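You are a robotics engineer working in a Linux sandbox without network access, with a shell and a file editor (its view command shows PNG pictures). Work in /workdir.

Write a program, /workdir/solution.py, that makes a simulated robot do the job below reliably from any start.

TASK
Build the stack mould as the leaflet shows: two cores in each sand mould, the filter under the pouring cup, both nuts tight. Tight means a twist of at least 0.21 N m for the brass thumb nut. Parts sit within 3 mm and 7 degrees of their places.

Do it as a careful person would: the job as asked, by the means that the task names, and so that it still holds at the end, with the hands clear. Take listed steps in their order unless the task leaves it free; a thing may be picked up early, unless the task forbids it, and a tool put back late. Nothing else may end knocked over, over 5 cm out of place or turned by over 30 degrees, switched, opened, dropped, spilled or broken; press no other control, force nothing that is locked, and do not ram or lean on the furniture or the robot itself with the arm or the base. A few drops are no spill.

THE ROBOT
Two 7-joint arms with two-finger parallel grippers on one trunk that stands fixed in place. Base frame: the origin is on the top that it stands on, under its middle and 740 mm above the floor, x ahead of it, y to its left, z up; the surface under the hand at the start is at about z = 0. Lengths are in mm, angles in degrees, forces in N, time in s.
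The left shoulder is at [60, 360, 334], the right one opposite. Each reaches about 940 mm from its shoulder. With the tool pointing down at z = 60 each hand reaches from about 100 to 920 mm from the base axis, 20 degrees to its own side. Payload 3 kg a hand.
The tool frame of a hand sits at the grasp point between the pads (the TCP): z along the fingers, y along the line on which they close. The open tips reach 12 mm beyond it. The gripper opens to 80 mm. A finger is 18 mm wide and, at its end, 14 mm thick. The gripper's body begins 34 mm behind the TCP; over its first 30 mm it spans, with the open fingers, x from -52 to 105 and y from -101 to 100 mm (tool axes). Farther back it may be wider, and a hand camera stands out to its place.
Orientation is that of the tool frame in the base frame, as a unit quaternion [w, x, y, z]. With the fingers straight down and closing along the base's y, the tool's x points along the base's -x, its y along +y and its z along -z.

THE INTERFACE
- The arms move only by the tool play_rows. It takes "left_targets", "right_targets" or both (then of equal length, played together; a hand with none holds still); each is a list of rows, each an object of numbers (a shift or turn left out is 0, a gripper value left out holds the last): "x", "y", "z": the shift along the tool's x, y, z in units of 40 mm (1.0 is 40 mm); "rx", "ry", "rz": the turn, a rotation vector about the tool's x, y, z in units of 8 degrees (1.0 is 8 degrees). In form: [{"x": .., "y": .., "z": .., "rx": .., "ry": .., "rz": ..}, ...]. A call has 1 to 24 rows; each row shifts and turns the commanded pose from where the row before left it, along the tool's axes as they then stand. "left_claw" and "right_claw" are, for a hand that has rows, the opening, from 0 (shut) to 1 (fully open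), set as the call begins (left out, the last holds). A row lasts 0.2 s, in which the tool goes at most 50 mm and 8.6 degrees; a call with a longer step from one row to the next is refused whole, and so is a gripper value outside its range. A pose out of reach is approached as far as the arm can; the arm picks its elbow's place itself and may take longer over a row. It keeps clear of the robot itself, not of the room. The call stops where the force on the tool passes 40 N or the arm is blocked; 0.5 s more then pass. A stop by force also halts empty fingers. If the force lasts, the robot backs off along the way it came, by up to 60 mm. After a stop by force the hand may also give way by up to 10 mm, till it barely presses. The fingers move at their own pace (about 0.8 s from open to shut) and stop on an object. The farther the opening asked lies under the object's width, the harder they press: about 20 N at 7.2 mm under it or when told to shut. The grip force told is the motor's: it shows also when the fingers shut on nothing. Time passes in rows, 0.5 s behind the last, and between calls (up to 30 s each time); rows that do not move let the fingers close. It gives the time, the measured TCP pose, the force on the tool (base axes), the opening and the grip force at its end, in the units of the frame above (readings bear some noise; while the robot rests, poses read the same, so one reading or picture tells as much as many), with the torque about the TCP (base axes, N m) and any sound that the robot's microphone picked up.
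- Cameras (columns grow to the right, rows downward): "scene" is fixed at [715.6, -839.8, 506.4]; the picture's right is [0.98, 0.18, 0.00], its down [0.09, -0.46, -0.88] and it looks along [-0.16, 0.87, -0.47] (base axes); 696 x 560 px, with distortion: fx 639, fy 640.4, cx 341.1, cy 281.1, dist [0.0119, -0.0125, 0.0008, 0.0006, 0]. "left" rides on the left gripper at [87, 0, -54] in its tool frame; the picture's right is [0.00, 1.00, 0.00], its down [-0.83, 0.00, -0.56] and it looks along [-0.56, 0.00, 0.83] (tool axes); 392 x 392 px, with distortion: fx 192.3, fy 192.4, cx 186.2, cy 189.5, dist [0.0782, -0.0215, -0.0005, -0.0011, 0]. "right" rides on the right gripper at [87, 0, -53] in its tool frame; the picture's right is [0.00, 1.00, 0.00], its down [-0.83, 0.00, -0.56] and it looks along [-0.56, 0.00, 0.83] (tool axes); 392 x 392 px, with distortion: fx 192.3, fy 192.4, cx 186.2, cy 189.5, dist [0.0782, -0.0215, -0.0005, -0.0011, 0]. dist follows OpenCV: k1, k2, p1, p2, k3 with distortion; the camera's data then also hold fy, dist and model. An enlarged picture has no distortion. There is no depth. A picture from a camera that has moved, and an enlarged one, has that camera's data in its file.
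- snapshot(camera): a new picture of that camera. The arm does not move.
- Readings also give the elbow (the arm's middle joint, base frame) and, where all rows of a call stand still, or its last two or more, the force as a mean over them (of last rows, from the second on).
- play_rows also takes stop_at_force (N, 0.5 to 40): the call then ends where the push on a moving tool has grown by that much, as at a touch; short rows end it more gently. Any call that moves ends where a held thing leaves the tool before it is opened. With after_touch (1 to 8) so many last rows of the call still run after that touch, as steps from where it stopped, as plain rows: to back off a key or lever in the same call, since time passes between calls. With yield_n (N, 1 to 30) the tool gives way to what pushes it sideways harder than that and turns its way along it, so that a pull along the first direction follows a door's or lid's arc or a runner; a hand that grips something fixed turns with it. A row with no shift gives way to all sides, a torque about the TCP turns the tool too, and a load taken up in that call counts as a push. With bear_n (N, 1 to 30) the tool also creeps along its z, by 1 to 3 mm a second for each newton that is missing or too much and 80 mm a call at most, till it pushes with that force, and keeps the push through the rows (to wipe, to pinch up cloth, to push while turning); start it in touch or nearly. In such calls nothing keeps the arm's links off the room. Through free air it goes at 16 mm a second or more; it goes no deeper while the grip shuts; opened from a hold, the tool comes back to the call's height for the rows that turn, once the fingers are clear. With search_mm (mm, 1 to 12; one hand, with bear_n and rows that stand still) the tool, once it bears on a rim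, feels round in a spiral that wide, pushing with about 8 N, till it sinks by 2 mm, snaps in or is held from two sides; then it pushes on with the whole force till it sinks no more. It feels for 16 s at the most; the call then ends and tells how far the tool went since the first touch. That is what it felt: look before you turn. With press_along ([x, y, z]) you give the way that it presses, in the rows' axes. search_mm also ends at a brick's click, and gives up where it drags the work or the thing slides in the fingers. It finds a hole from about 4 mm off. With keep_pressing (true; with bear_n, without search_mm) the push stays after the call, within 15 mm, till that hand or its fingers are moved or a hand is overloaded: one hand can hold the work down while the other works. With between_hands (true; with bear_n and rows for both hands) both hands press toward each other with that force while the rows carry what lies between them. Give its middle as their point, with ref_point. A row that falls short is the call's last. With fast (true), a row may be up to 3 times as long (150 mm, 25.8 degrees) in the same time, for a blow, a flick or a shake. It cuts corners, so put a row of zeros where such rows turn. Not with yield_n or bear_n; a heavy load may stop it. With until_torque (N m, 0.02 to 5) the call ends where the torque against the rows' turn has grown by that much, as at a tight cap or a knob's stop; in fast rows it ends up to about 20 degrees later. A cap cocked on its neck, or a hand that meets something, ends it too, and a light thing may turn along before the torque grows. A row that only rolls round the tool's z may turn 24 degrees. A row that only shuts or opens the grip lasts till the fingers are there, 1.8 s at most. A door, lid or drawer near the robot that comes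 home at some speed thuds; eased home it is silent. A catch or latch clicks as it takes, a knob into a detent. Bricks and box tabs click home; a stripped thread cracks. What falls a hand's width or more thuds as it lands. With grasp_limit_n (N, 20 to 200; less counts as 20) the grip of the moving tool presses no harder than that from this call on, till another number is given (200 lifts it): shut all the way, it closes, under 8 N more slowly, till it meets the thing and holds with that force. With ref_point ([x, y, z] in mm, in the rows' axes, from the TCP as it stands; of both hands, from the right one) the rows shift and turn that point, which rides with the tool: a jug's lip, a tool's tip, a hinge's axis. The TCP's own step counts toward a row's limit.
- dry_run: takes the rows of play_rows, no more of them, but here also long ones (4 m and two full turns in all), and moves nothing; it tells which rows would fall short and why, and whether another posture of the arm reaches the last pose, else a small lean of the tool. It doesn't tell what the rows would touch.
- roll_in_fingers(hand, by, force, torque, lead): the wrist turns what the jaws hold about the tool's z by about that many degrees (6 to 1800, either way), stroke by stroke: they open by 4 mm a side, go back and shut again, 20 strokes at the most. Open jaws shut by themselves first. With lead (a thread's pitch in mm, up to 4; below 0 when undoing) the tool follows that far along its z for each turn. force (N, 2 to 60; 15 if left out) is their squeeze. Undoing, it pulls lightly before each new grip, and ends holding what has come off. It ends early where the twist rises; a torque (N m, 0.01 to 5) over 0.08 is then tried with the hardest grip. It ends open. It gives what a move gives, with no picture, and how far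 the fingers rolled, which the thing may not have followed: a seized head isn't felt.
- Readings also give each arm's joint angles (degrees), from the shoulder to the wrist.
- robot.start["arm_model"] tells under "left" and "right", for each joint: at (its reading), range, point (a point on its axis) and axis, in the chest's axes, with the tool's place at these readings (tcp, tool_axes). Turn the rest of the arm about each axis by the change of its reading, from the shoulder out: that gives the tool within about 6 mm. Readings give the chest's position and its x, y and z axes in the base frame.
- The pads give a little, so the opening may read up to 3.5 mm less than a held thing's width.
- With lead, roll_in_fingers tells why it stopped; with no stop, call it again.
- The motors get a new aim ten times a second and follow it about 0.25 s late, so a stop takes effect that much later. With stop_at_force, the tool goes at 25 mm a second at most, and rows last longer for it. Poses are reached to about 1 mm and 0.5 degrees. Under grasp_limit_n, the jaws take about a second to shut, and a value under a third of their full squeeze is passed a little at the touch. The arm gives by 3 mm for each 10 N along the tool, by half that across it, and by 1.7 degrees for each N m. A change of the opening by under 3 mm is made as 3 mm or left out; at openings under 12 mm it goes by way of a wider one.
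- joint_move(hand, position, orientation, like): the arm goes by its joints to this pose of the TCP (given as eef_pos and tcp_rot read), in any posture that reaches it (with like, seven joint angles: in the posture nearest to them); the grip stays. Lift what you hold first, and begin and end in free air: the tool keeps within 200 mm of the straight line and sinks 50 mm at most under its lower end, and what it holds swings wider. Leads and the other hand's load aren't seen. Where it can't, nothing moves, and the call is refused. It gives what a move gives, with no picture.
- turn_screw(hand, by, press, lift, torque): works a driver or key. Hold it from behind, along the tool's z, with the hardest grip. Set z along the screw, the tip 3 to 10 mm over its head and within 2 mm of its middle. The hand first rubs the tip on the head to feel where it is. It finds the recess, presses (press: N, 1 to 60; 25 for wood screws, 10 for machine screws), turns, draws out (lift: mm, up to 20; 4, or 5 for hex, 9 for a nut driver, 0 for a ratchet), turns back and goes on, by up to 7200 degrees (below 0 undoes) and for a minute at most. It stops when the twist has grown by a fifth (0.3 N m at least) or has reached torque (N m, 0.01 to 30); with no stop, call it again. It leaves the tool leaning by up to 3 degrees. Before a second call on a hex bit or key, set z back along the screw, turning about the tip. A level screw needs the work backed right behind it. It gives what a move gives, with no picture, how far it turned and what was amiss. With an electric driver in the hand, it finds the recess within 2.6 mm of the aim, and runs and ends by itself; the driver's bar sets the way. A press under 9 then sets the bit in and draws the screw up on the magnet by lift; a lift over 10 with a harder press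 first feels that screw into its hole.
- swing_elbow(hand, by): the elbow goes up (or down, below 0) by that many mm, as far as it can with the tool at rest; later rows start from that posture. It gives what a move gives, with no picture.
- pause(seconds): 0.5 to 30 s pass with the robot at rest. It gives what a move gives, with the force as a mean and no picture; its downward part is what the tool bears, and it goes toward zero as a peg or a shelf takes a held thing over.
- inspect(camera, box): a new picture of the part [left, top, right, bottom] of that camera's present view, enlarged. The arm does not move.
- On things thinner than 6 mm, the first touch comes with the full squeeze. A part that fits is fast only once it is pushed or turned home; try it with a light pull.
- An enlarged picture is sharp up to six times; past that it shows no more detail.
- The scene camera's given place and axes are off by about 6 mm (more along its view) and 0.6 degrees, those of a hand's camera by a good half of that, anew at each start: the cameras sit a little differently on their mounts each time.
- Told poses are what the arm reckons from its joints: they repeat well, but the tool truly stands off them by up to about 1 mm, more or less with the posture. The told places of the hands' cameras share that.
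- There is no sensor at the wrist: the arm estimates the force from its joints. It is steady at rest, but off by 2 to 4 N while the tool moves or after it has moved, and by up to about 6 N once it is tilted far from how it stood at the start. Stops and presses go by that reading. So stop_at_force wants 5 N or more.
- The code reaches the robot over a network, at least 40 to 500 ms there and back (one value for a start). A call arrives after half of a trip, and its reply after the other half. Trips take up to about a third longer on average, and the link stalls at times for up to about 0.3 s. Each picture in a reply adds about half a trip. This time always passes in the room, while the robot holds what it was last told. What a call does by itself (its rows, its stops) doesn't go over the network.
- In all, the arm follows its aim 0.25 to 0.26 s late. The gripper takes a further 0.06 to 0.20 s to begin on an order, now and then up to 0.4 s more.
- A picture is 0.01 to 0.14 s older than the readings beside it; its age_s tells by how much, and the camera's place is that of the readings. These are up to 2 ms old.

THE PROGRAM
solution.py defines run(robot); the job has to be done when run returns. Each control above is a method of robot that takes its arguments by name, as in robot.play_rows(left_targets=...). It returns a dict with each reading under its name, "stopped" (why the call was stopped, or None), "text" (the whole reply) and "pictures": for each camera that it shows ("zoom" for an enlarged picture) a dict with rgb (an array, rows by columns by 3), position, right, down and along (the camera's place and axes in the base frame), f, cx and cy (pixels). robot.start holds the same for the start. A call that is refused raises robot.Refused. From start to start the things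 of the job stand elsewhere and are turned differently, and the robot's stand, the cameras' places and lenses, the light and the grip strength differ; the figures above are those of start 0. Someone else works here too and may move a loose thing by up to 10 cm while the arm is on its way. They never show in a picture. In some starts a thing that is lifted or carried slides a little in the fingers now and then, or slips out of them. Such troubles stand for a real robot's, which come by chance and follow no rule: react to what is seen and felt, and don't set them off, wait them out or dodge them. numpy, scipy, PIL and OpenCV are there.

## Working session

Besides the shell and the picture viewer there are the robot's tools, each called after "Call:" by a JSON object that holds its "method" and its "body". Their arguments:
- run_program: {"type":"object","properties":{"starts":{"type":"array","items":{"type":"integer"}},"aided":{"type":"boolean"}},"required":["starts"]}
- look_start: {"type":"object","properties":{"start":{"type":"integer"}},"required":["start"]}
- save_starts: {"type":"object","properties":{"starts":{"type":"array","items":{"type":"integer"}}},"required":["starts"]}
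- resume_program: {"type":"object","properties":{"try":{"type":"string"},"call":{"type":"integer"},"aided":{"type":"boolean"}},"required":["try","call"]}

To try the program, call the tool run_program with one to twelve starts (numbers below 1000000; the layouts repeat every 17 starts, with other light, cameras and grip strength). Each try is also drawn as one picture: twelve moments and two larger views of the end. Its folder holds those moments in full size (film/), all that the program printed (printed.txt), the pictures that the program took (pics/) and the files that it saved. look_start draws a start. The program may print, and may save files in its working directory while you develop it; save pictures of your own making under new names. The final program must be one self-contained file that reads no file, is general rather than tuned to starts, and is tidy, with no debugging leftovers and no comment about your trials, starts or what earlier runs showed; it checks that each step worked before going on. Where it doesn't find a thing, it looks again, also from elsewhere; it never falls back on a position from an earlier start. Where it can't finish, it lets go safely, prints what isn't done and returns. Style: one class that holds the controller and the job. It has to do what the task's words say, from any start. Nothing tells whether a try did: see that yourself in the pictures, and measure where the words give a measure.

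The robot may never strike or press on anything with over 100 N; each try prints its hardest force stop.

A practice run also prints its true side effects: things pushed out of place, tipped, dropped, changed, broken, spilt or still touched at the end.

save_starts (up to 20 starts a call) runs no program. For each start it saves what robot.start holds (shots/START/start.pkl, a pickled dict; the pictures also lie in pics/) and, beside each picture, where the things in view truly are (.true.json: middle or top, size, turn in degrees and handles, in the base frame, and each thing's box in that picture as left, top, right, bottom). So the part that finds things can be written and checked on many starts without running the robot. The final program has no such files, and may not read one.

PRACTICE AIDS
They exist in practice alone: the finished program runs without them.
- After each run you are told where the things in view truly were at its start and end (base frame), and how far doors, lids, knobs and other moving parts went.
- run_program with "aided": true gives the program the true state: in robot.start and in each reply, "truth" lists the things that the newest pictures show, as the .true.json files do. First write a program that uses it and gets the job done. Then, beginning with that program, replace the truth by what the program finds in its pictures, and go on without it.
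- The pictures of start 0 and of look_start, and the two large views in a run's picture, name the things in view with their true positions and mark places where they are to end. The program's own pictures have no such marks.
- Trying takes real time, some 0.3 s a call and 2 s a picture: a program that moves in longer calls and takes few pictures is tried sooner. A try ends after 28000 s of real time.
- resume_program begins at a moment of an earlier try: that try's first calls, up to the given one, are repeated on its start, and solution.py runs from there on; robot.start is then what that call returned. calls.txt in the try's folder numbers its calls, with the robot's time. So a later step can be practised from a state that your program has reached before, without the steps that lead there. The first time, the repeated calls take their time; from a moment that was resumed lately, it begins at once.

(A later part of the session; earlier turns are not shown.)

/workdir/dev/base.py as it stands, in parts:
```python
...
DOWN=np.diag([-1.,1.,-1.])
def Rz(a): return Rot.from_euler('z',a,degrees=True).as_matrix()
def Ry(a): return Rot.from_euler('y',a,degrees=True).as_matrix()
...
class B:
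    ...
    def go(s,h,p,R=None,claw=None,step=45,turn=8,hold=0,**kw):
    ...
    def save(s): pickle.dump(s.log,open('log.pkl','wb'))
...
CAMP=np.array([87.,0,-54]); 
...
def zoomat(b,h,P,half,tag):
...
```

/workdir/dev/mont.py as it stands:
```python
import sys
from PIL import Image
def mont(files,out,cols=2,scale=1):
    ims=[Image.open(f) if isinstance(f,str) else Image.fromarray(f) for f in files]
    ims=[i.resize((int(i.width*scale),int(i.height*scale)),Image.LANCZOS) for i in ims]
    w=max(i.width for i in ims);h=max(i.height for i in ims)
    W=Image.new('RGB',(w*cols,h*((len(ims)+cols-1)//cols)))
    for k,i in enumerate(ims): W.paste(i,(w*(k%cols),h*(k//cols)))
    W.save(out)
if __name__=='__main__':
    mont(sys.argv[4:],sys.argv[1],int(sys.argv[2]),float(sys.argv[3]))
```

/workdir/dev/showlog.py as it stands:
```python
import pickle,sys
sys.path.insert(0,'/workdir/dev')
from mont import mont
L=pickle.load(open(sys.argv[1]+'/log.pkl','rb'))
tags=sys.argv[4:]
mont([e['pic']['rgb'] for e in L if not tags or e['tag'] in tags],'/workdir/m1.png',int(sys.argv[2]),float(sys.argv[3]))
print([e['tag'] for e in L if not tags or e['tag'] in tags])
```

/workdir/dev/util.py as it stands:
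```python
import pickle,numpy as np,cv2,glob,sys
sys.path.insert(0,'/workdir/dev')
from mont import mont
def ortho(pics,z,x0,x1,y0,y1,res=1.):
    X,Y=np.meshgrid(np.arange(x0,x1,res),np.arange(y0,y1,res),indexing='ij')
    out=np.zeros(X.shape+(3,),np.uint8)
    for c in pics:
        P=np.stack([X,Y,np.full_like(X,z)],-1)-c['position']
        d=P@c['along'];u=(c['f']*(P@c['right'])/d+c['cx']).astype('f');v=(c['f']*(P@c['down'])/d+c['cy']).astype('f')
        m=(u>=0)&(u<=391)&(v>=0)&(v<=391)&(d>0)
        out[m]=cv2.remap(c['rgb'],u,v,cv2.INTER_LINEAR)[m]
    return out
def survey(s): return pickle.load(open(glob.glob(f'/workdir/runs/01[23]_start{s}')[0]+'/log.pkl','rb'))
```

View /workdir/m1.png

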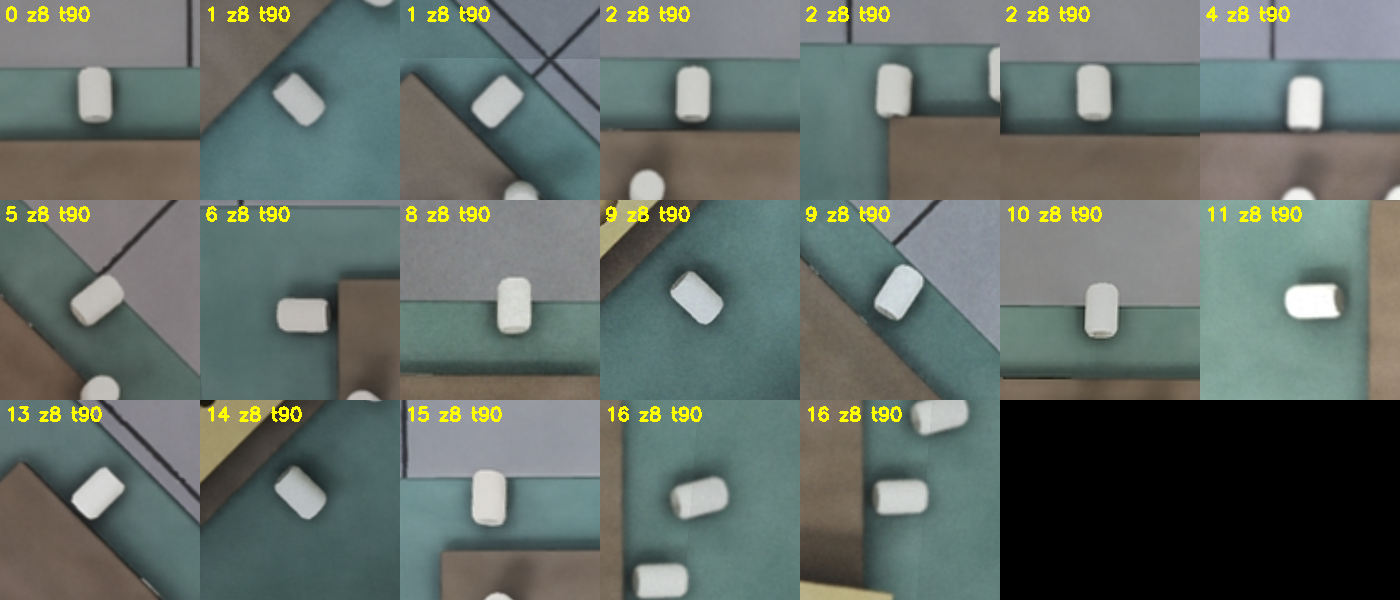

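```bash
cd /workdir; cat > /tmp/o.py <<'E'
import sys; sys.path.insert(0,'dev')
from util import *
import json
import collections
D=collections.defaultdict(list)
def proj(c,P):
    P=np.asarray(P,float)-c['position']; z=P@c['along']
    return np.stack([c['f']*(P@c['right'])/z+c['cx'],c['f']*(P@c['down'])/z+c['cy']],-1)
im=np.full((900,1100,3),255,np.uint8)
for s in range(17,34):
    L=survey(s)
    for e in L:
        if '_' not in e['tag']: continue
        rgb=cv2.GaussianBlur(e['pic']['rgb'].astype('f'),(0,0),1.2)[::5,::5].reshape(-1,3)
        l=np.log(rgb+8)
        a=l[:,0]-l[:,1]; b=l[:,2]-l[:,1]
        x=((a+0.7)*500).astype(int); y=((0.9-b)*330).astype(int)
        m=(x>=0)&(x<1100)&(y>=0)&(y<900)
        im[y[m],x[m]]=rgb[m]
for v in np.arange(-0.6,1.5,0.2):
    cv2.putText(im,f'{v:.1f}',(int((v+0.7)*500)-10,890),0,0.4,(0,0,0)); cv2.line(im,(int((v+0.7)*500),0),(int((v+0.7)*500),880),(200,200,200))
for v in np.arange(-1.6,0.9,0.2):
    cv2.putText(im,f'{v:.1f}',(0,int((0.9-v)*330)),0,0.4,(0,0,0)); cv2.line(im,(30,int((0.9-v)*330)),(1100,int((0.9-v)*330)),(200,200,200))
mont([im],'m1.png',1,1)
# table colour per start, per camera
for s in range(17,34):
    L=survey(s); out=[]
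    for h in ('right0','right1','left0','left1'):
        A=[]
        for e in L:
            if e['tag'].startswith(h+'_'):
                l=np.log(e['pic']['rgb'][::4,::4].reshape(-1,3)+8.); A.append(np.c_[l[:,0]-l[:,1],l[:,2]-l[:,1],l[:,1]])
        A=np.vstack(A); g=A[(A[:,0]<-0.15)&(A[:,1]<0.2)]
        out.append(np.median(g,0).round(2).tolist())
    print(s,out)
E
python /tmp/o.py
```

```text
17 [[-0.2, -0.04, 4.76], [-0.2, -0.05, 4.7], [-0.24, 0.0, 4.83], [-0.23, 0.0, 4.76]]
18 [[-0.27, 0.02, 4.82], [-0.27, 0.02, 4.81], [-0.32, 0.11, 4.99], [-0.32, 0.11, 4.98]]
19 [[-0.22, -0.03, 4.9], [-0.22, -0.03, 4.8], [-0.26, 0.0, 4.82], [-0.26, 0.0, 4.76]]
20 [[-0.21, -0.05, 4.95], [-0.22, -0.05, 4.93], [-0.18, -0.1, 4.83], [-0.18, -0.1, 4.8]]
21 [[-0.23, 0.03, 4.98], [-0.23, 0.03, 4.9], [-0.21, 0.01, 4.83], [-0.21, 0.01, 4.74]]
22 [[-0.17, -0.06, 4.73], [-0.17, -0.05, 4.74], [-0.18, -0.02, 5.04], [-0.19, -0.02, 4.98]]
23 [[-0.22, -0.03, 4.73], [-0.22, -0.03, 4.67], [-0.28, 0.06, 4.81], [-0.27, 0.06, 4.72]]
24 [[-0.18, -0.04, 4.87], [-0.19, -0.04, 4.78], [-0.23, 0.01, 4.67], [-0.24, 0.0, 4.65]]
25 [[-0.21, -0.07, 4.86], [-0.22, -0.07, 4.77], [-0.23, -0.05, 4.65], [-0.23, -0.05, 4.61]]
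26 [[-0.26, -0.01, 4.81], [-0.26, -0.01, 4.76], [-0.2, -0.04, 4.93], [-0.2, -0.04, 4.88]]
27 [[-0.2, -0.07, 4.95], [-0.2, -0.08, 4.86], [-0.18, -0.09, 4.68], [-0.18, -0.09, 4.74]]
28 [[-0.2, -0.06, 5.26], [-0.21, -0.06, 5.23], [-0.2, -0.07, 4.81], [-0.2, -0.07, 4.73]]
29 [[-0.21, -0.09, 4.71], [-0.21, -0.09, 4.63], [-0.24, -0.04, 4.54], [-0.24, -0.04, 4.52]]
30 [[-0.2, -0.01, 4.66], [-0.2, -0.01, 4.69], [-0.22, -0.01, 4.85], [-0.22, -0.01, 4.83]]
31 [[-0.26, -0.01, 4.62], [-0.26, -0.01, 4.54], [-0.23, -0.03, 4.74], [-0.22, -0.03, 4.71]]
32 [[-0.23, 0.0, 4.97], [-0.23, 0.0, 4.9], [-0.28, 0.04, 4.76], [-0.27, 0.03, 4.74]]
33 [[-0.23, -0.04, 4.85], [-0.24, -0.04, 4.75], [-0.23, -0.04, 4.77], [-0.23, -0.04, 4.75]]
```

View /workdir/m1.png

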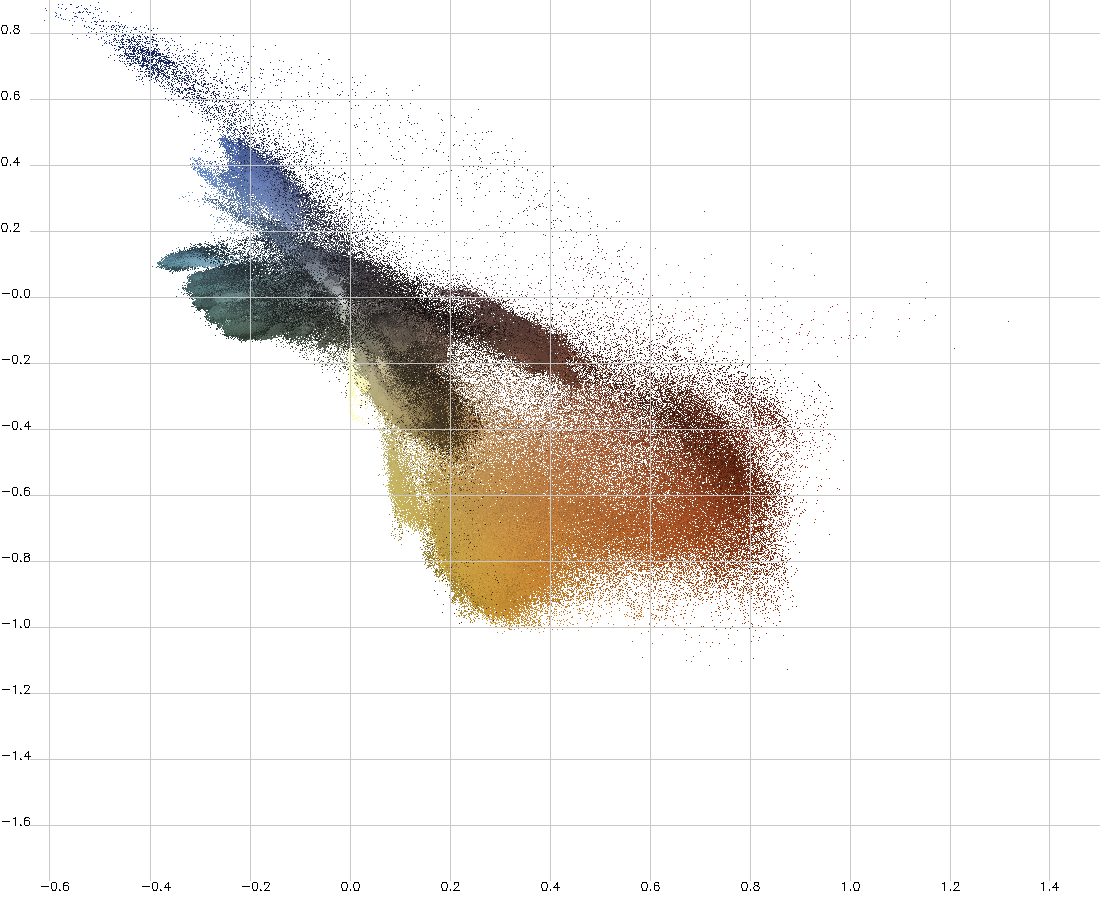

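```bash
cd /workdir; mkdir -p src; cat > src/a_head.py <<'E'
"""Builds the stack mould as the leaflet shows.

The hand cameras find the parts by colour and measure them by fitting their shapes to the edges in the
pictures. Each part is measured before it is gripped, in the fingers, and in its place. Grips are chosen by
the room they leave the hand; a part that lies badly is first stood up on a free spot. Lengths are in mm,
angles in degrees, and poses are 4 x 4 matrices in the base frame.
"""
from itertools import product
from types import SimpleNamespace as Record

import cv2
import numpy as np
from scipy import ndimage
from scipy.spatial.transform import Rotation

E
cat > src/b_shapes.py <<'E'

# ---------------------------------------------------------------------------------------------- shapes

def shape(boxes=(), cones=(), bores=()):
    """A solid of boxes (x0, x1, y0, y1, z0, z1) and upright cones (x, z0, z1, r0, r1), less bores (as cones)."""
    return Record(boxes=np.reshape(boxes, (-1, 6)), cones=np.reshape(cones, (-1, 5)), bores=np.reshape(bores, (-1, 5)))


def slab(height, *bores):
    """One of the long parts that go over the rods; its bores are (x, radius, depth)."""
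    bores += ((-ROD_X, 4.9, height + 1), (ROD_X, 4.9, height + 1))
    return shape([(-90, 90, -28, 28, 0, height)], bores=[(x, height - d, height + 1, r, r) for x, r, d in bores])


ROD_X, ROD_TOP, BASE_TOP, BOARD_TOP = 75, 194, 17, 10
SEAT_X, SEAT_DEPTH, RECESS_DEPTH = 37, 14, 8
SHAPES = {
    'base': shape([(-110, 110, -55, 55, 0, BASE_TOP)],
                  [(x, *c) for x in (-ROD_X, ROD_X) for c in ((BASE_TOP, 192.8, 4, 4), (192.8, ROD_TOP, 4, 2.8))]),
    'mould': slab(28, (0, 6, 29), *[(x, r, d) for x in (-SEAT_X, SEAT_X) for r, d in ((18, 8), (8.35, SEAT_DEPTH))]),
    'cover': slab(24, (0, 6, 25), (0, 15.35, RECESS_DEPTH)),
    'plate': slab(8, (0, 22, 9)),
    'core': shape(cones=[(0, 0, 1.5, 6.5, 8), (0, 1.5, 22.5, 8, 8), (0, 22.5, 24, 8, 6.5)]),
    'filter': shape(cones=[(0, 0, 18, 15, 15)]),
    'collar': shape(cones=[(0, 0, 12, 11, 11)], bores=[(0, -1, 13, 4.75, 4.75)]),
    'nut': shape(cones=[(0, 0, 5.5, 8, 8), (0, 5.5, 14, 14, 14)], bores=[(0, -1, 15, 4, 4)]),
    'cup': shape(cones=[(0, 0, 20, 21, 21), (0, 20, 50, 21, 29)], bores=[(0, -1, 20, 16, 16), (0, 20, 51, 16, 25)]),
}


def hand_shape(opening):
    """The gripper with its camera and wrist, in the tool frame."""
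    w = opening / 2
    boxes = [(-21, 21, -102, 102, -65, -34), (-32, 32, -102, 102, -107, -55), (-52, -30, -16, 16, -87, -47),
             (30, 62, -5, 5, -112, -78), (58, 96, -5, 5, -96, -62), (78, 110, -14, 14, -82, -47)]
    for y0, y1, z0, z1, x in ((w, w + 14, -8, 12, 9), (w + 3, w + 21, -20, -8, 10), (w + 6, w + 28, -36, -20, 11)):
        boxes += [(-x, x, y0, y1, z0, z1), (-x, x, -y1, -y0, z0, z1)]
    return shape(boxes, [(0, -270, -107, 48, 46)])


# -------------------------------------------------------------------------------------------- geometry

def frame(place=(0, 0, 0), axes=np.eye(3)):
    pose = np.eye(4)
    pose[:3, :3], pose[:3, 3] = axes, place
    return pose


def turn(vector):
    """Rotation matrix of a rotation vector in radians."""
    return Rotation.from_rotvec(vector).as_matrix()


def spin(yaw):
    return frame(axes=turn([0, 0, np.radians(yaw)]))


def raised(pose, by):
    return frame((0, 0, by)) @ pose


def carry(pose, points):
    return np.asarray(points, float) @ pose[:3, :3].T + pose[:3, 3]


def unit(v):
    return v / (np.linalg.norm(v, axis=-1, keepdims=True) + 1e-12)


def heading(v):
    return np.degrees(np.arctan2(v[1], v[0]))


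def lean(pose):
    """Angle between a pose's z axis and the vertical."""
    return np.degrees(np.arccos(np.clip(pose[2, 2], -1, 1)))


def distance(solid, points):
    """Signed distance of points, given in a solid's own frame, from its surface."""
    def nearest(gaps):
        outside = np.sqrt(sum(np.maximum(g, 0) ** 2 for g in gaps))
        return (outside + np.minimum(np.maximum.reduce(gaps), 0)).min(axis=1, initial=1e6)

    def cones(c):
        radius = c[:, 3] + (c[:, 4] - c[:, 3]) * np.clip((z - c[:, 1]) / (c[:, 2] - c[:, 1]), 0, 1)
        return nearest([np.hypot(x - c[:, 0], y) - radius, np.maximum(c[:, 1] - z, z - c[:, 2])]) if len(c) else 1e6

    x, y, z = points.T[:, :, None]
    b = solid.boxes
    boxes = nearest([np.maximum(b[:, 2 * k] - v, v - b[:, 2 * k + 1]) for k, v in enumerate((x, y, z))]) if len(b) else 1e6
    return np.maximum(np.minimum(boxes, cones(solid.cones)), -cones(solid.bores))


def contours(solid, eye):
    """Points and directions along a solid's edges and along its outline as seen from eye, in its own frame."""
    points, ways = [], []

    def line(a, b):
        a, b = np.array(a, float), np.array(b, float)
        count = int(np.clip(np.linalg.norm(b - a) / 1.5, 1, 30))
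        points.append(a + (b - a) * (np.arange(count)[:, None] + 0.5) / count)
        ways.append(np.tile(unit(b - a), (count, 1)))

    for box in solid.boxes:
        for k, corner in product(range(3), product((0, 1), repeat=3)):
            if not corner[k]:
                line(*[[box[2 * i] if not (corner[i] or (i == k and end)) else box[2 * i + 1] for i in range(3)]
                       for end in (0, 1)])
    for x, z0, z1, r0, r1 in solid.cones:
        reach = np.hypot(eye[0] - x, eye[1]) + 1e-9
        cosine = (r0 + (r1 - r0) * (eye[2] - z0) / (z1 - z0)) / reach
        if abs(cosine) < 1:
            for a in np.arctan2(eye[1], eye[0] - x) + np.arccos(cosine) * np.array([-1, 1]):
                line((x + r0 * np.cos(a), r0 * np.sin(a), z0), (x + r1 * np.cos(a), r1 * np.sin(a), z1))
    top = max([*solid.boxes[:, 5], *solid.cones[:, 2]])
    rings = {(x, np.clip(z, 0, top), r) for x, z0, z1, r0, r1 in [*solid.cones, *solid.bores] for z, r in ((z0, r0), (z1, r1))}
    for x, z, r in sorted(rings):
        a = np.linspace(0, 2 * np.pi, int(np.clip(4 * r, 16, 40)), endpoint=False)
        points.append(np.c_[x + r * np.cos(a), r * np.sin(a), np.full_like(a, z)])
        ways.append(np.c_[-np.sin(a), np.cos(a), 0 * a])
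    points, ways = np.vstack(points), np.vstack(ways)
    real = np.abs(distance(solid, points)) < 0.3
    return points[real], ways[real]


def unobstructed(points, eye, things):
    """Which points can be seen from eye past the things, found by stepping along each line of sight."""
    ways, far = unit(eye - points), np.linalg.norm(eye - points, axis=1)
    seen = np.ones(len(points), bool)
    for thing in things:
        inward = np.linalg.inv(thing.pose)
        starts, steps = carry(inward, points), ways @ inward[:3, :3].T
        gone, live = np.full(len(points), 1.0), np.flatnonzero(seen)
        for _ in range(12):
            gap = distance(thing.solid, starts[live] + gone[live, None] * steps[live])
            seen[live[gap < -0.12]] = False
            gone[live] += np.maximum(gap, 0.6 * gone[live].clip(max=12))
            live = live[(gap >= -0.12) & (gone[live] < far[live] - 30)]
            if not len(live):
                break
    return seen

E
cat > src/c_vision.py <<'E'

# ---------------------------------------------------------------------------------------------- vision

def camera_of(view):
    """Where the camera stood for a view: as told, with the correction found for its mount."""
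    return view.tool @ view.correction @ view.mount


def project(view, points):
    local = carry(np.linalg.inv(camera_of(view)), points)
    depth = np.maximum(local[..., 2:], 1)
    return view.f * local[..., :2] / depth + view.centre, depth[..., 0]


def sample(image, pixels):
    return cv2.remap(image, np.float32(pixels), None, cv2.INTER_LINEAR, borderMode=cv2.BORDER_REPLICATE)


def find_edges(thing, view, others, span):
    """Looks for picture edges up to span mm to either side of each visible contour point of a thing."""
    eye = camera_of(view)[:3, 3]
    local, ways = contours(thing.solid, carry(np.linalg.inv(thing.pose), eye))
    points = carry(thing.pose, local)
    pixels, depth = project(view, points)
    along = project(view, points + 0.5 * ways @ thing.pose[:3, :3].T)[0] - pixels
    keep = np.flatnonzero((np.abs(pixels - view.image.shape[0] / 2) < view.image.shape[0] / 2 - 4).all(axis=1)
                          & (depth > 30) & (np.linalg.norm(along, axis=1) > 0.12 * view.f / depth))
    keep = keep[unobstructed(points[keep], eye, [thing, view.gripper, *view.screens, *others])]
    if len(keep) < 4:
        return None
    pixels, along, scale = pixels[keep], unit(along[keep]), view.f / depth[keep]
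    across = along @ [[0, 1], [-1, 0]]
    half = int(np.clip(span * np.median(scale), 3, 45)) + 2
    offsets = np.arange(-half, half + 1)
    line = pixels[:, None] + offsets[:, None] * across[:, None]
    profile = sum(sample(view.image, line + s * along[:, None]) for s in (-1.5, 0, 1.5)) / 3
    slope = np.linalg.norm(profile[:, 2:] - profile[:, :-2], axis=2)
    before, peak, after = slope[:, :-2], slope[:, 1:-1], slope[:, 2:]
    strength = (peak > before) * (peak >= after) * peak ** 3 / (peak ** 3 + EDGE_CONTRAST ** 3)
    where = offsets[2:-2] + 0.5 * (after - before) / np.maximum(2 * peak - before - after, 1e-3).clip(min=np.abs(after - before))
    return Record(view=view, local=local[keep], pixels=pixels, across=across, scale=scale, where=where, strength=strength)


def fit(thing, views, slack, span, others=(), calibrate=False):
    """Moves a thing so that its contours meet the edges in the views; returns the share that do, per view.

    slack tells how far it may turn (degrees) and shift (mm) about and along the base's axes. With calibrate,
    the correction of the views' camera mount is found along with it.
    """
    slack = np.r_[np.radians(slack[:3]), slack[3:], np.array([0.01] * 3 + [3] * 3) * calibrate] + 1e-6
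    moved, support = np.zeros(12), np.zeros(len(views))
    for width in [span / 3 ** k for k in range(3) if span / 3 ** k > 1.5] + [1.0]:
        edges = [find_edges(thing, view, others, 1.5 * width) for view in views]
        for blur in np.geomspace(0.7 * width, 0.2 * width, 5):
            middle = carry(thing.pose, middle_of(thing))
            matrix, vector = np.diag(slack ** -2), -moved / slack ** 2
            for k, e in enumerate(edges):
                if e is None:
                    continue
                points, camera = carry(thing.pose, e.local), camera_of(e.view)
                pixels, depth = project(e.view, points)
                gaps = e.where - ((pixels - e.pixels) * e.across).sum(axis=1, keepdims=True)
                sigma = np.maximum(blur * e.scale, 0.7)
                pull = e.strength * np.exp(-0.5 * (gaps / sigma[:, None]) ** 2)
                total = pull.sum(axis=1)
                support[k] = np.mean(np.minimum(total, 1))
                inward = -((pixels - e.view.centre) * e.across).sum(axis=1)
                push = np.c_[e.view.f * e.across, inward] @ camera[:3, :3].T / depth[:, None]
                tool = e.view.tool
                jacobian = np.c_[np.cross(points - middle, push), push,
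                                 -np.cross(points - tool[:3, 3], push) @ tool[:3, :3], -push @ tool[:3, :3]]
                weight = 0.1 / (sigma ** 2 * (total + 0.15))
                matrix += (jacobian.T * (weight * total)) @ jacobian
                vector += jacobian.T @ (weight * (pull * gaps).sum(axis=1))
            step = np.linalg.solve(matrix, vector)
            moved += step
            thing.pose = frame(middle + step[3:6], turn(step[:3])) @ frame(-middle) @ thing.pose
            if calibrate:
                views[0].correction[:] = frame(step[9:], turn(step[6:9])) @ views[0].correction
    return support


def middle_of(thing):
    return np.array([0, 0, HEIGHT[thing.kind] / 2])

E
cat >> src/b_shapes.py <<'E'

HEIGHT = {kind: max([*s.boxes[:, 5], *s.cones[:, 2]]) for kind, s in SHAPES.items()}
EDGE_CONTRAST = 6
E
cat > dev/vis.py <<'E'
import sys,glob,pickle,json,time
sys.path.insert(0,'/workdir/dev')
from mont import mont
for f in sorted(glob.glob('/workdir/src/[a-z]_*.py')): exec(compile(open(f).read(),f,'exec'))
def q2R(q): return Rotation.from_quat([q[1],q[2],q[3],q[0]]).as_matrix()
def mkview(e,h=None,corr=None):
    p=e['pic'];l=e['last']
    if h is None: h=min(('left','right'),key=lambda h:np.linalg.norm(np.array(l[h+'_eef_pos'])-p['position']))
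    tool=frame(l[h+'_eef_pos'],q2R(l[h+'_tcp_rot']))
    told=frame(p['position'],np.c_[p['right'],p['down'],p['along']])
    return Record(hand=h,rgb=p['rgb'],image=cv2.GaussianBlur(np.float32(p['rgb']),(0,0),0.9),tool=tool,mount=np.linalg.inv(tool)@told,correction=np.eye(4) if corr is None else corr[h],f=p['f'],centre=np.array([p['cx'],p['cy']]),
        gripper=Record(solid=hand_shape(l[h+'_grip_width']),pose=tool),screens=[],tag=e['tag'])
def thing(kind,pose): return Record(kind=kind,solid=SHAPES[kind],pose=pose)
def draw(view,things,scale=2,others=()):
    im=cv2.resize(view.rgb,None,fx=scale,fy=scale,interpolation=cv2.INTER_CUBIC)
    for t in things:
        e=find_edges(t,view,others,1.)
        if e is None: continue
        s=(e.strength*np.exp(-0.5*(e.where/np.maximum(0.2*e.scale,0.7)[:,None])**2)).sum(1)
        for u,k in zip(e.pixels,s): cv2.circle(im,tuple(np.int32(((u+0.5)*scale-0.5)*16)),16,(0,255,0) if k>0.4 else (255,0,0),-1,cv2.LINE_AA,4)
    return im
def desc(t):
    return f"{t.kind} {carry(t.pose,middle_of(t)).round(2)} yaw {heading(t.pose[:3,0]):.2f} lean {lean(t.pose):.2f}"
def survey(s): return pickle.load(open(glob.glob(f'/workdir/runs/01[23]_start{s}')[0]+'/log.pkl','rb'))
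KIND={'mould stack base':'base','sand mould':'mould','white core':'core','brown cover mould':'cover','foam filter':'filter','blue clamp plate':'plate','spacer collar':'collar'}
def truth(s):
    T={}
    for c in ['scene','left','right']:
        for t in json.load(open(f'/workdir/shots/{s%17}/pics/000_{c}.true.json'))['things']: T[tuple(t['centre'])]=t
    return list(T.values())
E
cat > /tmp/o.py <<'E'
exec(open('/workdir/dev/vis.py').read())
L=pickle.load(open('runs/005_start7/log.pkl','rb'))
for i,e in enumerate(L):
    v=mkview(e); print(i,e['tag'],v.hand,camera_of(v)[:3,3].round(0),v.f,v.centre)
mont([e['pic']['rgb'] for e in L],'m1.png',6,0.6)
E
python /tmp/o.py
```

```text
0 ov_r right [ 465. -150.  420.] 192.3 [186.2 189.5]
1 mould right [ 464. -190.  219.] 363.3 [198.  192.6]
2 mould2 right [ 463. -190.  219.] 715.8 [200.9  34.5]
3 mould3 right [ 464. -190.  219.] 716.8 [200.9 344.2]
4 mould4 right [ 433. -190.  174.] 755.6 [198.2 279.7]
5 core right [ 433. -189.  174.] 1754.6 [ 456.5 -236.1]
6 base right [ 452. -128.  305.] 427.7 [195.3 128.3]
7 tip1 right [ 452. -128.  305.] 1629.5 [ 766.1 -412.9]
8 tip2 right [ 452. -128.  305.] 1767.9 [-376.6 -615.8]
9 ov_l left [520. 350. 420.] 192.3 [186.2 189.5]
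10 cover left [466. 369. 221.] 365.0 [193.3 199.4]
11 plate left [466. 369. 221.] 365.3 [ 26.8 198.2]
12 small left [640. 370. 219.] 363.5 [160.3 197. ]
13 small2 left [554. 369. 184.] 335.4 [160.6 234.3]
```

View /workdir/m1.png

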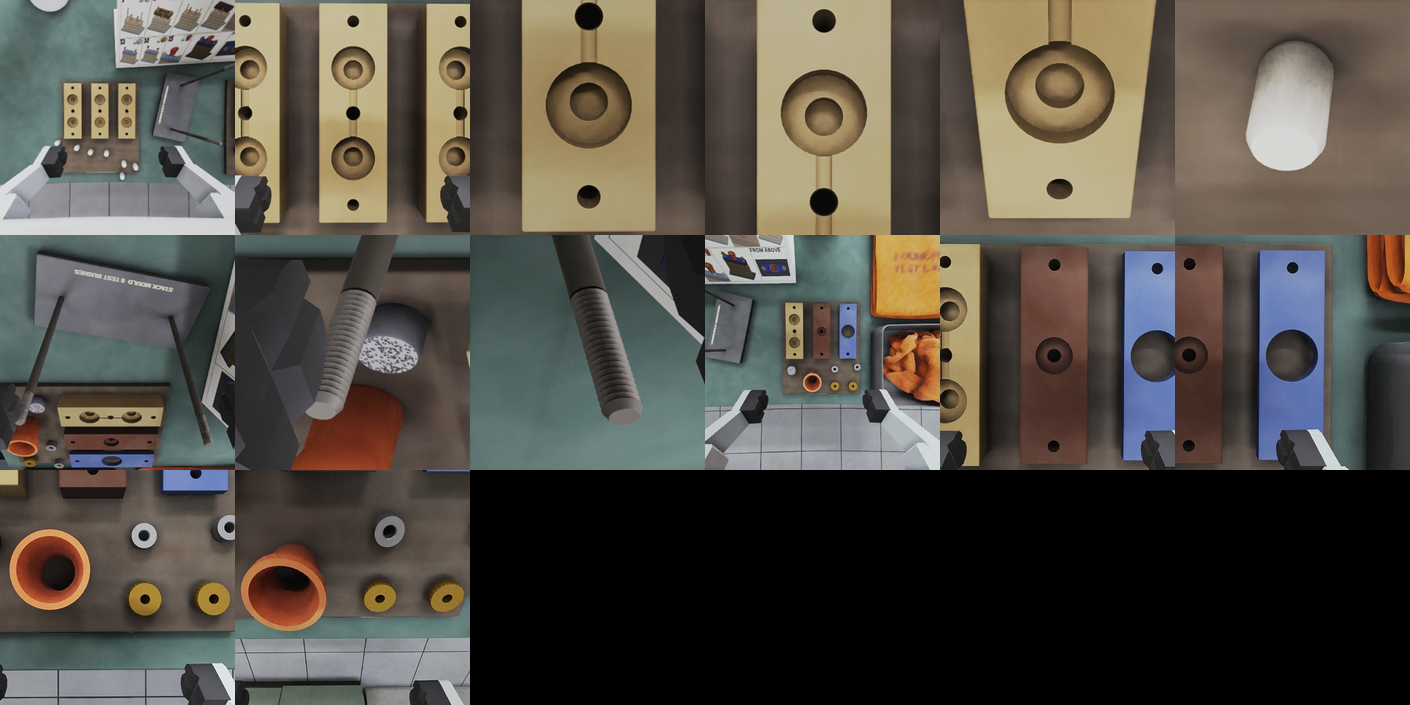

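```bash
cd /workdir; awk '/== start 4 /,/== start 5 /' /tmp/lay.txt; cat > dev/e9.py <<'E'
def run(robot):
    b=B(robot); b.quiet=True
    def look(h,P,yaw,tilt,d,half,tag,off=0):
        R=Rz(yaw)@Ry(tilt)@DOWN
        al=R@np.array([-np.sin(np.radians(34+off)),0,np.cos(np.radians(34+off))])
        b.go(h,np.array(P)-d*al-R@CAMP,R,claw=1,hold=1)
        zoomat(b,h,P,half,tag)
    T=robot.start['truth']; 
    base=[t for t in T if 'base' in t['name']][0]; C=np.array(base['centre']); u=Rz(base['yaw'])[:,0]
    def basev(h,yaws):
        for yaw,tilt in yaws:
            look(h,C+[0,0,0],yaw,tilt,330,150,'base')
            for s in (-1,1): zoomat(b,h,C+75*s*u+[0,0,80],25,'tip')
    M=[465,-240,38]
    ms=[t for t in T if t['name']=='sand mould' and t['centre'][1]<0]
    M=np.array(ms[1]['centre'])+[0,0,14]; print(M)
    for yaw,tilt,d in ((-70,10,210),(0,45,200),(0,0,210),(80,34,200),(140,10,210)): look('right',M,yaw,tilt,d,100,'mould',-8)
    b.go('right',[M[0],M[1],330])
    basev('right',((140,25),(70,10),(0,34)))
    b.go('right',[450,-300,300],DOWN)
    basev('left',((0,34),(-70,10),(-140,25)))
    ms=[t for t in T if t['name']=='sand mould' and t['centre'][1]>0]
    M=np.array([465,282,38]); print(M)
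    b.go('left',[M[0],M[1]+50,330])
    for yaw,tilt,d in ((-140,10,210),(-80,34,200),(0,0,210),(0,45,200),(70,10,210)): look('left',M,yaw,tilt,d,100,'mouldL',-8)
    print(robot.dry_run(left_targets=[{'x':-12,'rz':20}]))
    print(robot.dry_run(left_targets=[{'x':1}]))
    items={'cover':((465,370,30),60),'plate':((465,458,28),100),'cup':((625,340,35),50),'filter':((597,268,19),25),'collar':((603,390,16),20),'nut':((672,398,17),22),'nut2':((640,510,14),30)}
    for yaw,tilt,P in ((60,0,(590,380,20)),(0,5,(610,380,20)),(0,40,(610,400,20)),(-70,0,(590,330,20))):
        look('left',P,yaw,tilt,220,120,'wide')
        for k,(p,half) in items.items(): zoomat(b,'left',p,half,k)
    b.save()
E
cat dev/base.py dev/e9.py > solution.py
```

```text
== start 4 [530.9, 411.9, 280.4] [607.7, -128.3, 291.3] [ 852.8   45.2 1077.6] [-0.1, -0.0, 334.1]
   blue clamp plate [465.0, 458.0, 24.0]  yaw 180.0 tilt 0 
   brown cover mould [444.0, 371.0, 22.0]  yaw 5.0 tilt 0 
   foam filter [595.0, 270.0, 19.0]  yaw 90.0 tilt 0 
   mould stack base [537.0, 88.0, 97.0]  yaw -150.0 tilt 0 
   sand mould [434.0, -292.0, 24.0]  yaw -168.0 tilt 0 
   sand mould [465.0, -190.0, 24.0]  yaw -180.0 tilt 0 
   sand mould [465.0, -102.0, 24.0]  yaw -180.0 tilt 0 
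   sand mould [465.0, 282.0, 24.0]  yaw 180.0 tilt 0 
   white core [581.0, -156.0, 22.0]  yaw -125.0 tilt 0 
   white core [583.0, -337.0, 12.0]  yaw 59.0 tilt 0 
   white core [592.0, -111.0, 22.0]  yaw 61.0 tilt 0 
   white core [607.0, -263.0, 22.0]  yaw 63.0 tilt 0 
   white core [637.0, -77.0, 22.0]  yaw 120.0 tilt 0 
   white core [640.0, -203.0, 22.0]  yaw -19.0 tilt 0 
   white core [641.0, -253.0, 22.0]  yaw 131.0 tilt 0 
   white core [694.0, -206.0, 8.0]  yaw 88.0 tilt 90 
== start 5 [609.8, 285.4, 277.5] [584.0, -244.0, 337.3] [ 436.8 -819.1  643.3] [-0.0, -0.1, 334.1]
```

Call:
{"method": "run_program", "body": {"starts": [21], "aided": true}}

```text
start 21: the program ran to its end; ended at 64 s after 85 calls; force stops 0; side effects: none; picture: runs/015_start21/film.png
truly, at the start (base frame, mm): mould stack base middle [537.0, 88.0, 97.0], turned -150.0 degrees; sand mould middle [434.0, -292.0, 24.0], turned -168.0 degrees; white core middle [607.0, -263.0, 22.0], turned 63.0 degrees; white core middle [641.0, -253.0, 22.0], turned 131.0 degrees; sand mould middle [465.0, -190.0, 24.0], turned -180.0 degrees; white core middle [583.0, -337.0, 12.0], turned 59.0 degrees; white core middle [640.0, -203.0, 22.0], turned -19.0 degrees; sand mould middle [465.0, -102.0, 24.0], turned -180.0 degrees; white core middle [592.0, -111.0, 22.0], turned 61.0 degrees; white core middle [581.0, -156.0, 22.0], turned -125.0 degrees; sand mould middle [465.0, 282.0, 24.0], turned 180.0 degrees; white core middle [694.0, -206.0, 8.0], turned 88.0 degrees; white core middle [637.0, -77.0, 22.0], turned 120.0 degrees; brown cover mould middle [444.0, 371.0, 22.0], turned 5.0 degrees; foam filter middle [595.0, 270.0, 19.0], turned 90.0 degrees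; blue clamp plate middle [465.0, 458.0, 24.0], turned 180.0 degrees
truly, at the end (base frame, mm): mould stack base middle [537.0, 88.0, 97.0], turned -150.0 degrees; sand mould middle [434.0, -292.0, 24.0], turned -168.0 degrees; white core middle [607.0, -263.0, 22.0], turned 63.0 degrees; white core middle [641.0, -253.0, 22.0], turned 131.0 degrees; sand mould middle [465.0, -190.0, 24.0], turned -180.0 degrees; white core middle [583.0, -337.0, 12.0], turned 59.0 degrees; white core middle [640.0, -203.0, 22.0], turned -19.0 degrees; sand mould middle [465.0, -102.0, 24.0], turned -180.0 degrees; white core middle [592.0, -111.0, 22.0], turned 61.0 degrees; white core middle [581.0, -156.0, 22.0], turned -125.0 degrees; sand mould middle [465.0, 282.0, 24.0], turned 180.0 degrees; white core middle [694.0, -206.0, 8.0], turned 88.0 degrees; white core middle [637.0, -77.0, 22.0], turned 120.0 degrees; brown cover mould middle [444.0, 371.0, 22.0], turned 5.0 degrees; foam filter middle [595.0, 270.0, 19.0], turned 90.0 degrees; blue clamp plate middle [465.0, 458.0, 24.0], turned 180.0 degrees
8.0]}, {'name': 'blue clamp plate', 'centre': [465.0, 458.0, 24.0], 'size': [180.0, 56.0, 8.0], 'yaw': 180.0, 'tilt': 0, 'foot_top_z': [20.0, 28.0]}], 'pictures': {}}
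{'stopped': None, 'text': 'every row is in reach', 'every row is in reach': '', 'truth': [{'name': 'mould stack base', 'centre': [537.0, 88.0, 97.0], 'size': [220.0, 110.0, 194.0], 'yaw': -150.0, 'tilt': 0, 'foot_top_z': [0.0, 194.0]}, {'name': 'sand mould', 'centre': [434.0, -292.0, 24.0], 'size': [180.0, 56.0, 28.0], 'yaw': -168.0, 'tilt': 0, 'foot_top_z': [10.0, 38.0]}, {'name': 'white core', 'centre': [607.0, -263.0, 22.0], 'size': [16.0, 16.0, 24.0], 'yaw': 63.0, 'tilt': 0, 'foot_top_z': [10.0, 34.0]}, {'name': 'white core', 'centre': [641.0, -253.0, 22.0], 'size': [16.0, 16.0, 24.0], 'yaw': 131.0, 'tilt': 0, 'foot_top_z': [10.0, 34.0]}, {'name': 'sand mould', 'centre': [465.0, -190.0, 24.0], 'size': [180.0, 56.0, 28.0], 'yaw': -180.0, 'tilt': 0, 'foot_top_z': [10.0, 38.0]}, {'name': 'white core', 'centre': [583.0, -337.0, 12.0], 'size': [16.0, 16.0, 24.0], 'yaw': 59.0, 'tilt': 0, 'foot_top_z': [0.0, 24.0]}, {'name': 'white core', 'centre': [640.0, -203.0, 22.0], 'size': [16.0, 16.0, 24.0], 'yaw': -19.0, 'tilt': 0, 'foot_top_z': [10.0, 34.0]}, {'name': 'sand mould', 'centre': [465.0, -102.0, 24.0], 'size': [180.0, 56.0, 28.0], 'yaw': -180.0, 'tilt': 0, 'foot_top_z': [10.0, 38.0]}, {'name': 'white core', 'centre': [592.0, -111.0, 22.0], 'size': [16.0, 16.0, 24.0], 'yaw': 61.0, 'tilt': 0, 'foot_top_z': [10.0, 34.0]}, {'name': 'white core', 'centre': [581.0, -156.0, 22.0], 'size': [16.0, 16.0, 24.0], 'yaw': -125.0, 'tilt': 0, 'foot_top_z': [10.0, 34.0]}, {'name': 'sand mould', 'centre': [465.0, 282.0, 24.0], 'size': [180.0, 56.0, 28.0], 'yaw': 180.0, 'tilt': 0, 'foot_top_z': [10.0, 38.0]}, {'name': 'white core', 'centre': [694.0, -206.0, 8.0], 'size': [16.0, 16.0, 24.0], 'yaw': 88.0, 'tilt': 90, 'foot_top_z': [-3.0, 19.0]}, {'name': 'white core', 'centre': [637.0, -77.0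, 22.0], 'size': [16.0, 16.0, 24.0], 'yaw': 120.0, 'tilt': 0, 'foot_top_z': [10.0, 34.0]}, {'name': 'brown cover mould', 'centre': [444.0, 371.0, 22.0], 'size': [180.0, 56.0, 24.0], 'yaw': 5.0, 'tilt': 0, 'foot_top_z': [10.0, 34.0]}, {'name': 'foam filter', 'centre': [595.0, 270.0, 19.0], 'size': [30.0, 30.0, 18.0], 'yaw': 90.0, 'tilt': 0, 'foot_top_z': [10.0, 28.0]}, {'name': 'blue clamp plate', 'centre': [465.0, 458.0, 24.0], 'size': [180.0, 56.0, 8.0], 'yaw': 180.0, 'tilt': 0, 'foot_top_z': [20.0, 28.0]}], 'pictures': {}}
```

```bash
cd /workdir; cut -c1-700 runs/015_start21/printed.txt; ls -l --time-style=full-iso runs/015_start21 | grep -E 'solution|printed'; python dev/showlog.py runs/015_start21 7 0.55 cover plate cup filter collar nut nut2 >/dev/null
```

```text
[ 465. -190.   38.]
[465 282  38]
{'stopped': None, 'text': 'every row is in reach', 'every row is in reach': '', 'truth': [{'name': 'mould stack base', 'centre': [537.0, 88.0, 97.0], 'size': [220.0, 110.0, 194.0], 'yaw': -150.0, 'tilt': 0, 'foot_top_z': [0.0, 194.0]}, {'name': 'sand mould', 'centre': [434.0, -292.0, 24.0], 'size': [180.0, 56.0, 28.0], 'yaw': -168.0, 'tilt': 0, 'foot_top_z': [10.0, 38.0]}, {'name': 'white core', 'centre': [607.0, -263.0, 22.0], 'size': [16.0, 16.0, 24.0], 'yaw': 63.0, 'tilt': 0, 'foot_top_z': [10.0, 34.0]}, {'name': 'white core', 'centre': [641.0, -253.0, 22.0], 'size': [16.0, 16.0, 24.0], 'yaw': 131.0, 'tilt': 0, 'foot_top_z': [10.0, 34.0]}, {'name': 'sand mould', 'centre': [465.0, -190.0, 
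{'stopped': None, 'text': 'every row is in reach', 'every row is in reach': '', 'truth': [{'name': 'mould stack base', 'centre': [537.0, 88.0, 97.0], 'size': [220.0, 110.0, 194.0], 'yaw': -150.0, 'tilt': 0, 'foot_top_z': [0.0, 194.0]}, {'name': 'sand mould', 'centre': [434.0, -292.0, 24.0], 'size': [180.0, 56.0, 28.0], 'yaw': -168.0, 'tilt': 0, 'foot_top_z': [10.0, 38.0]}, {'name': 'white core', 'centre': [607.0, -263.0, 22.0], 'size': [16.0, 16.0, 24.0], 'yaw': 63.0, 'tilt': 0, 'foot_top_z': [10.0, 34.0]}, {'name': 'white core', 'centre': [641.0, -253.0, 22.0], 'size': [16.0, 16.0, 24.0], 'yaw': 131.0, 'tilt': 0, 'foot_top_z': [10.0, 34.0]}, {'name': 'sand mould', 'centre': [465.0, -190.0, 
-rw-r--r-- 1 agent agent     4700 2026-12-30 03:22:38.598485469 +0000 printed.txt
-rw-r--r-- 1 agent agent     5665 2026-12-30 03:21:48.015632794 +0000 solution.py
```

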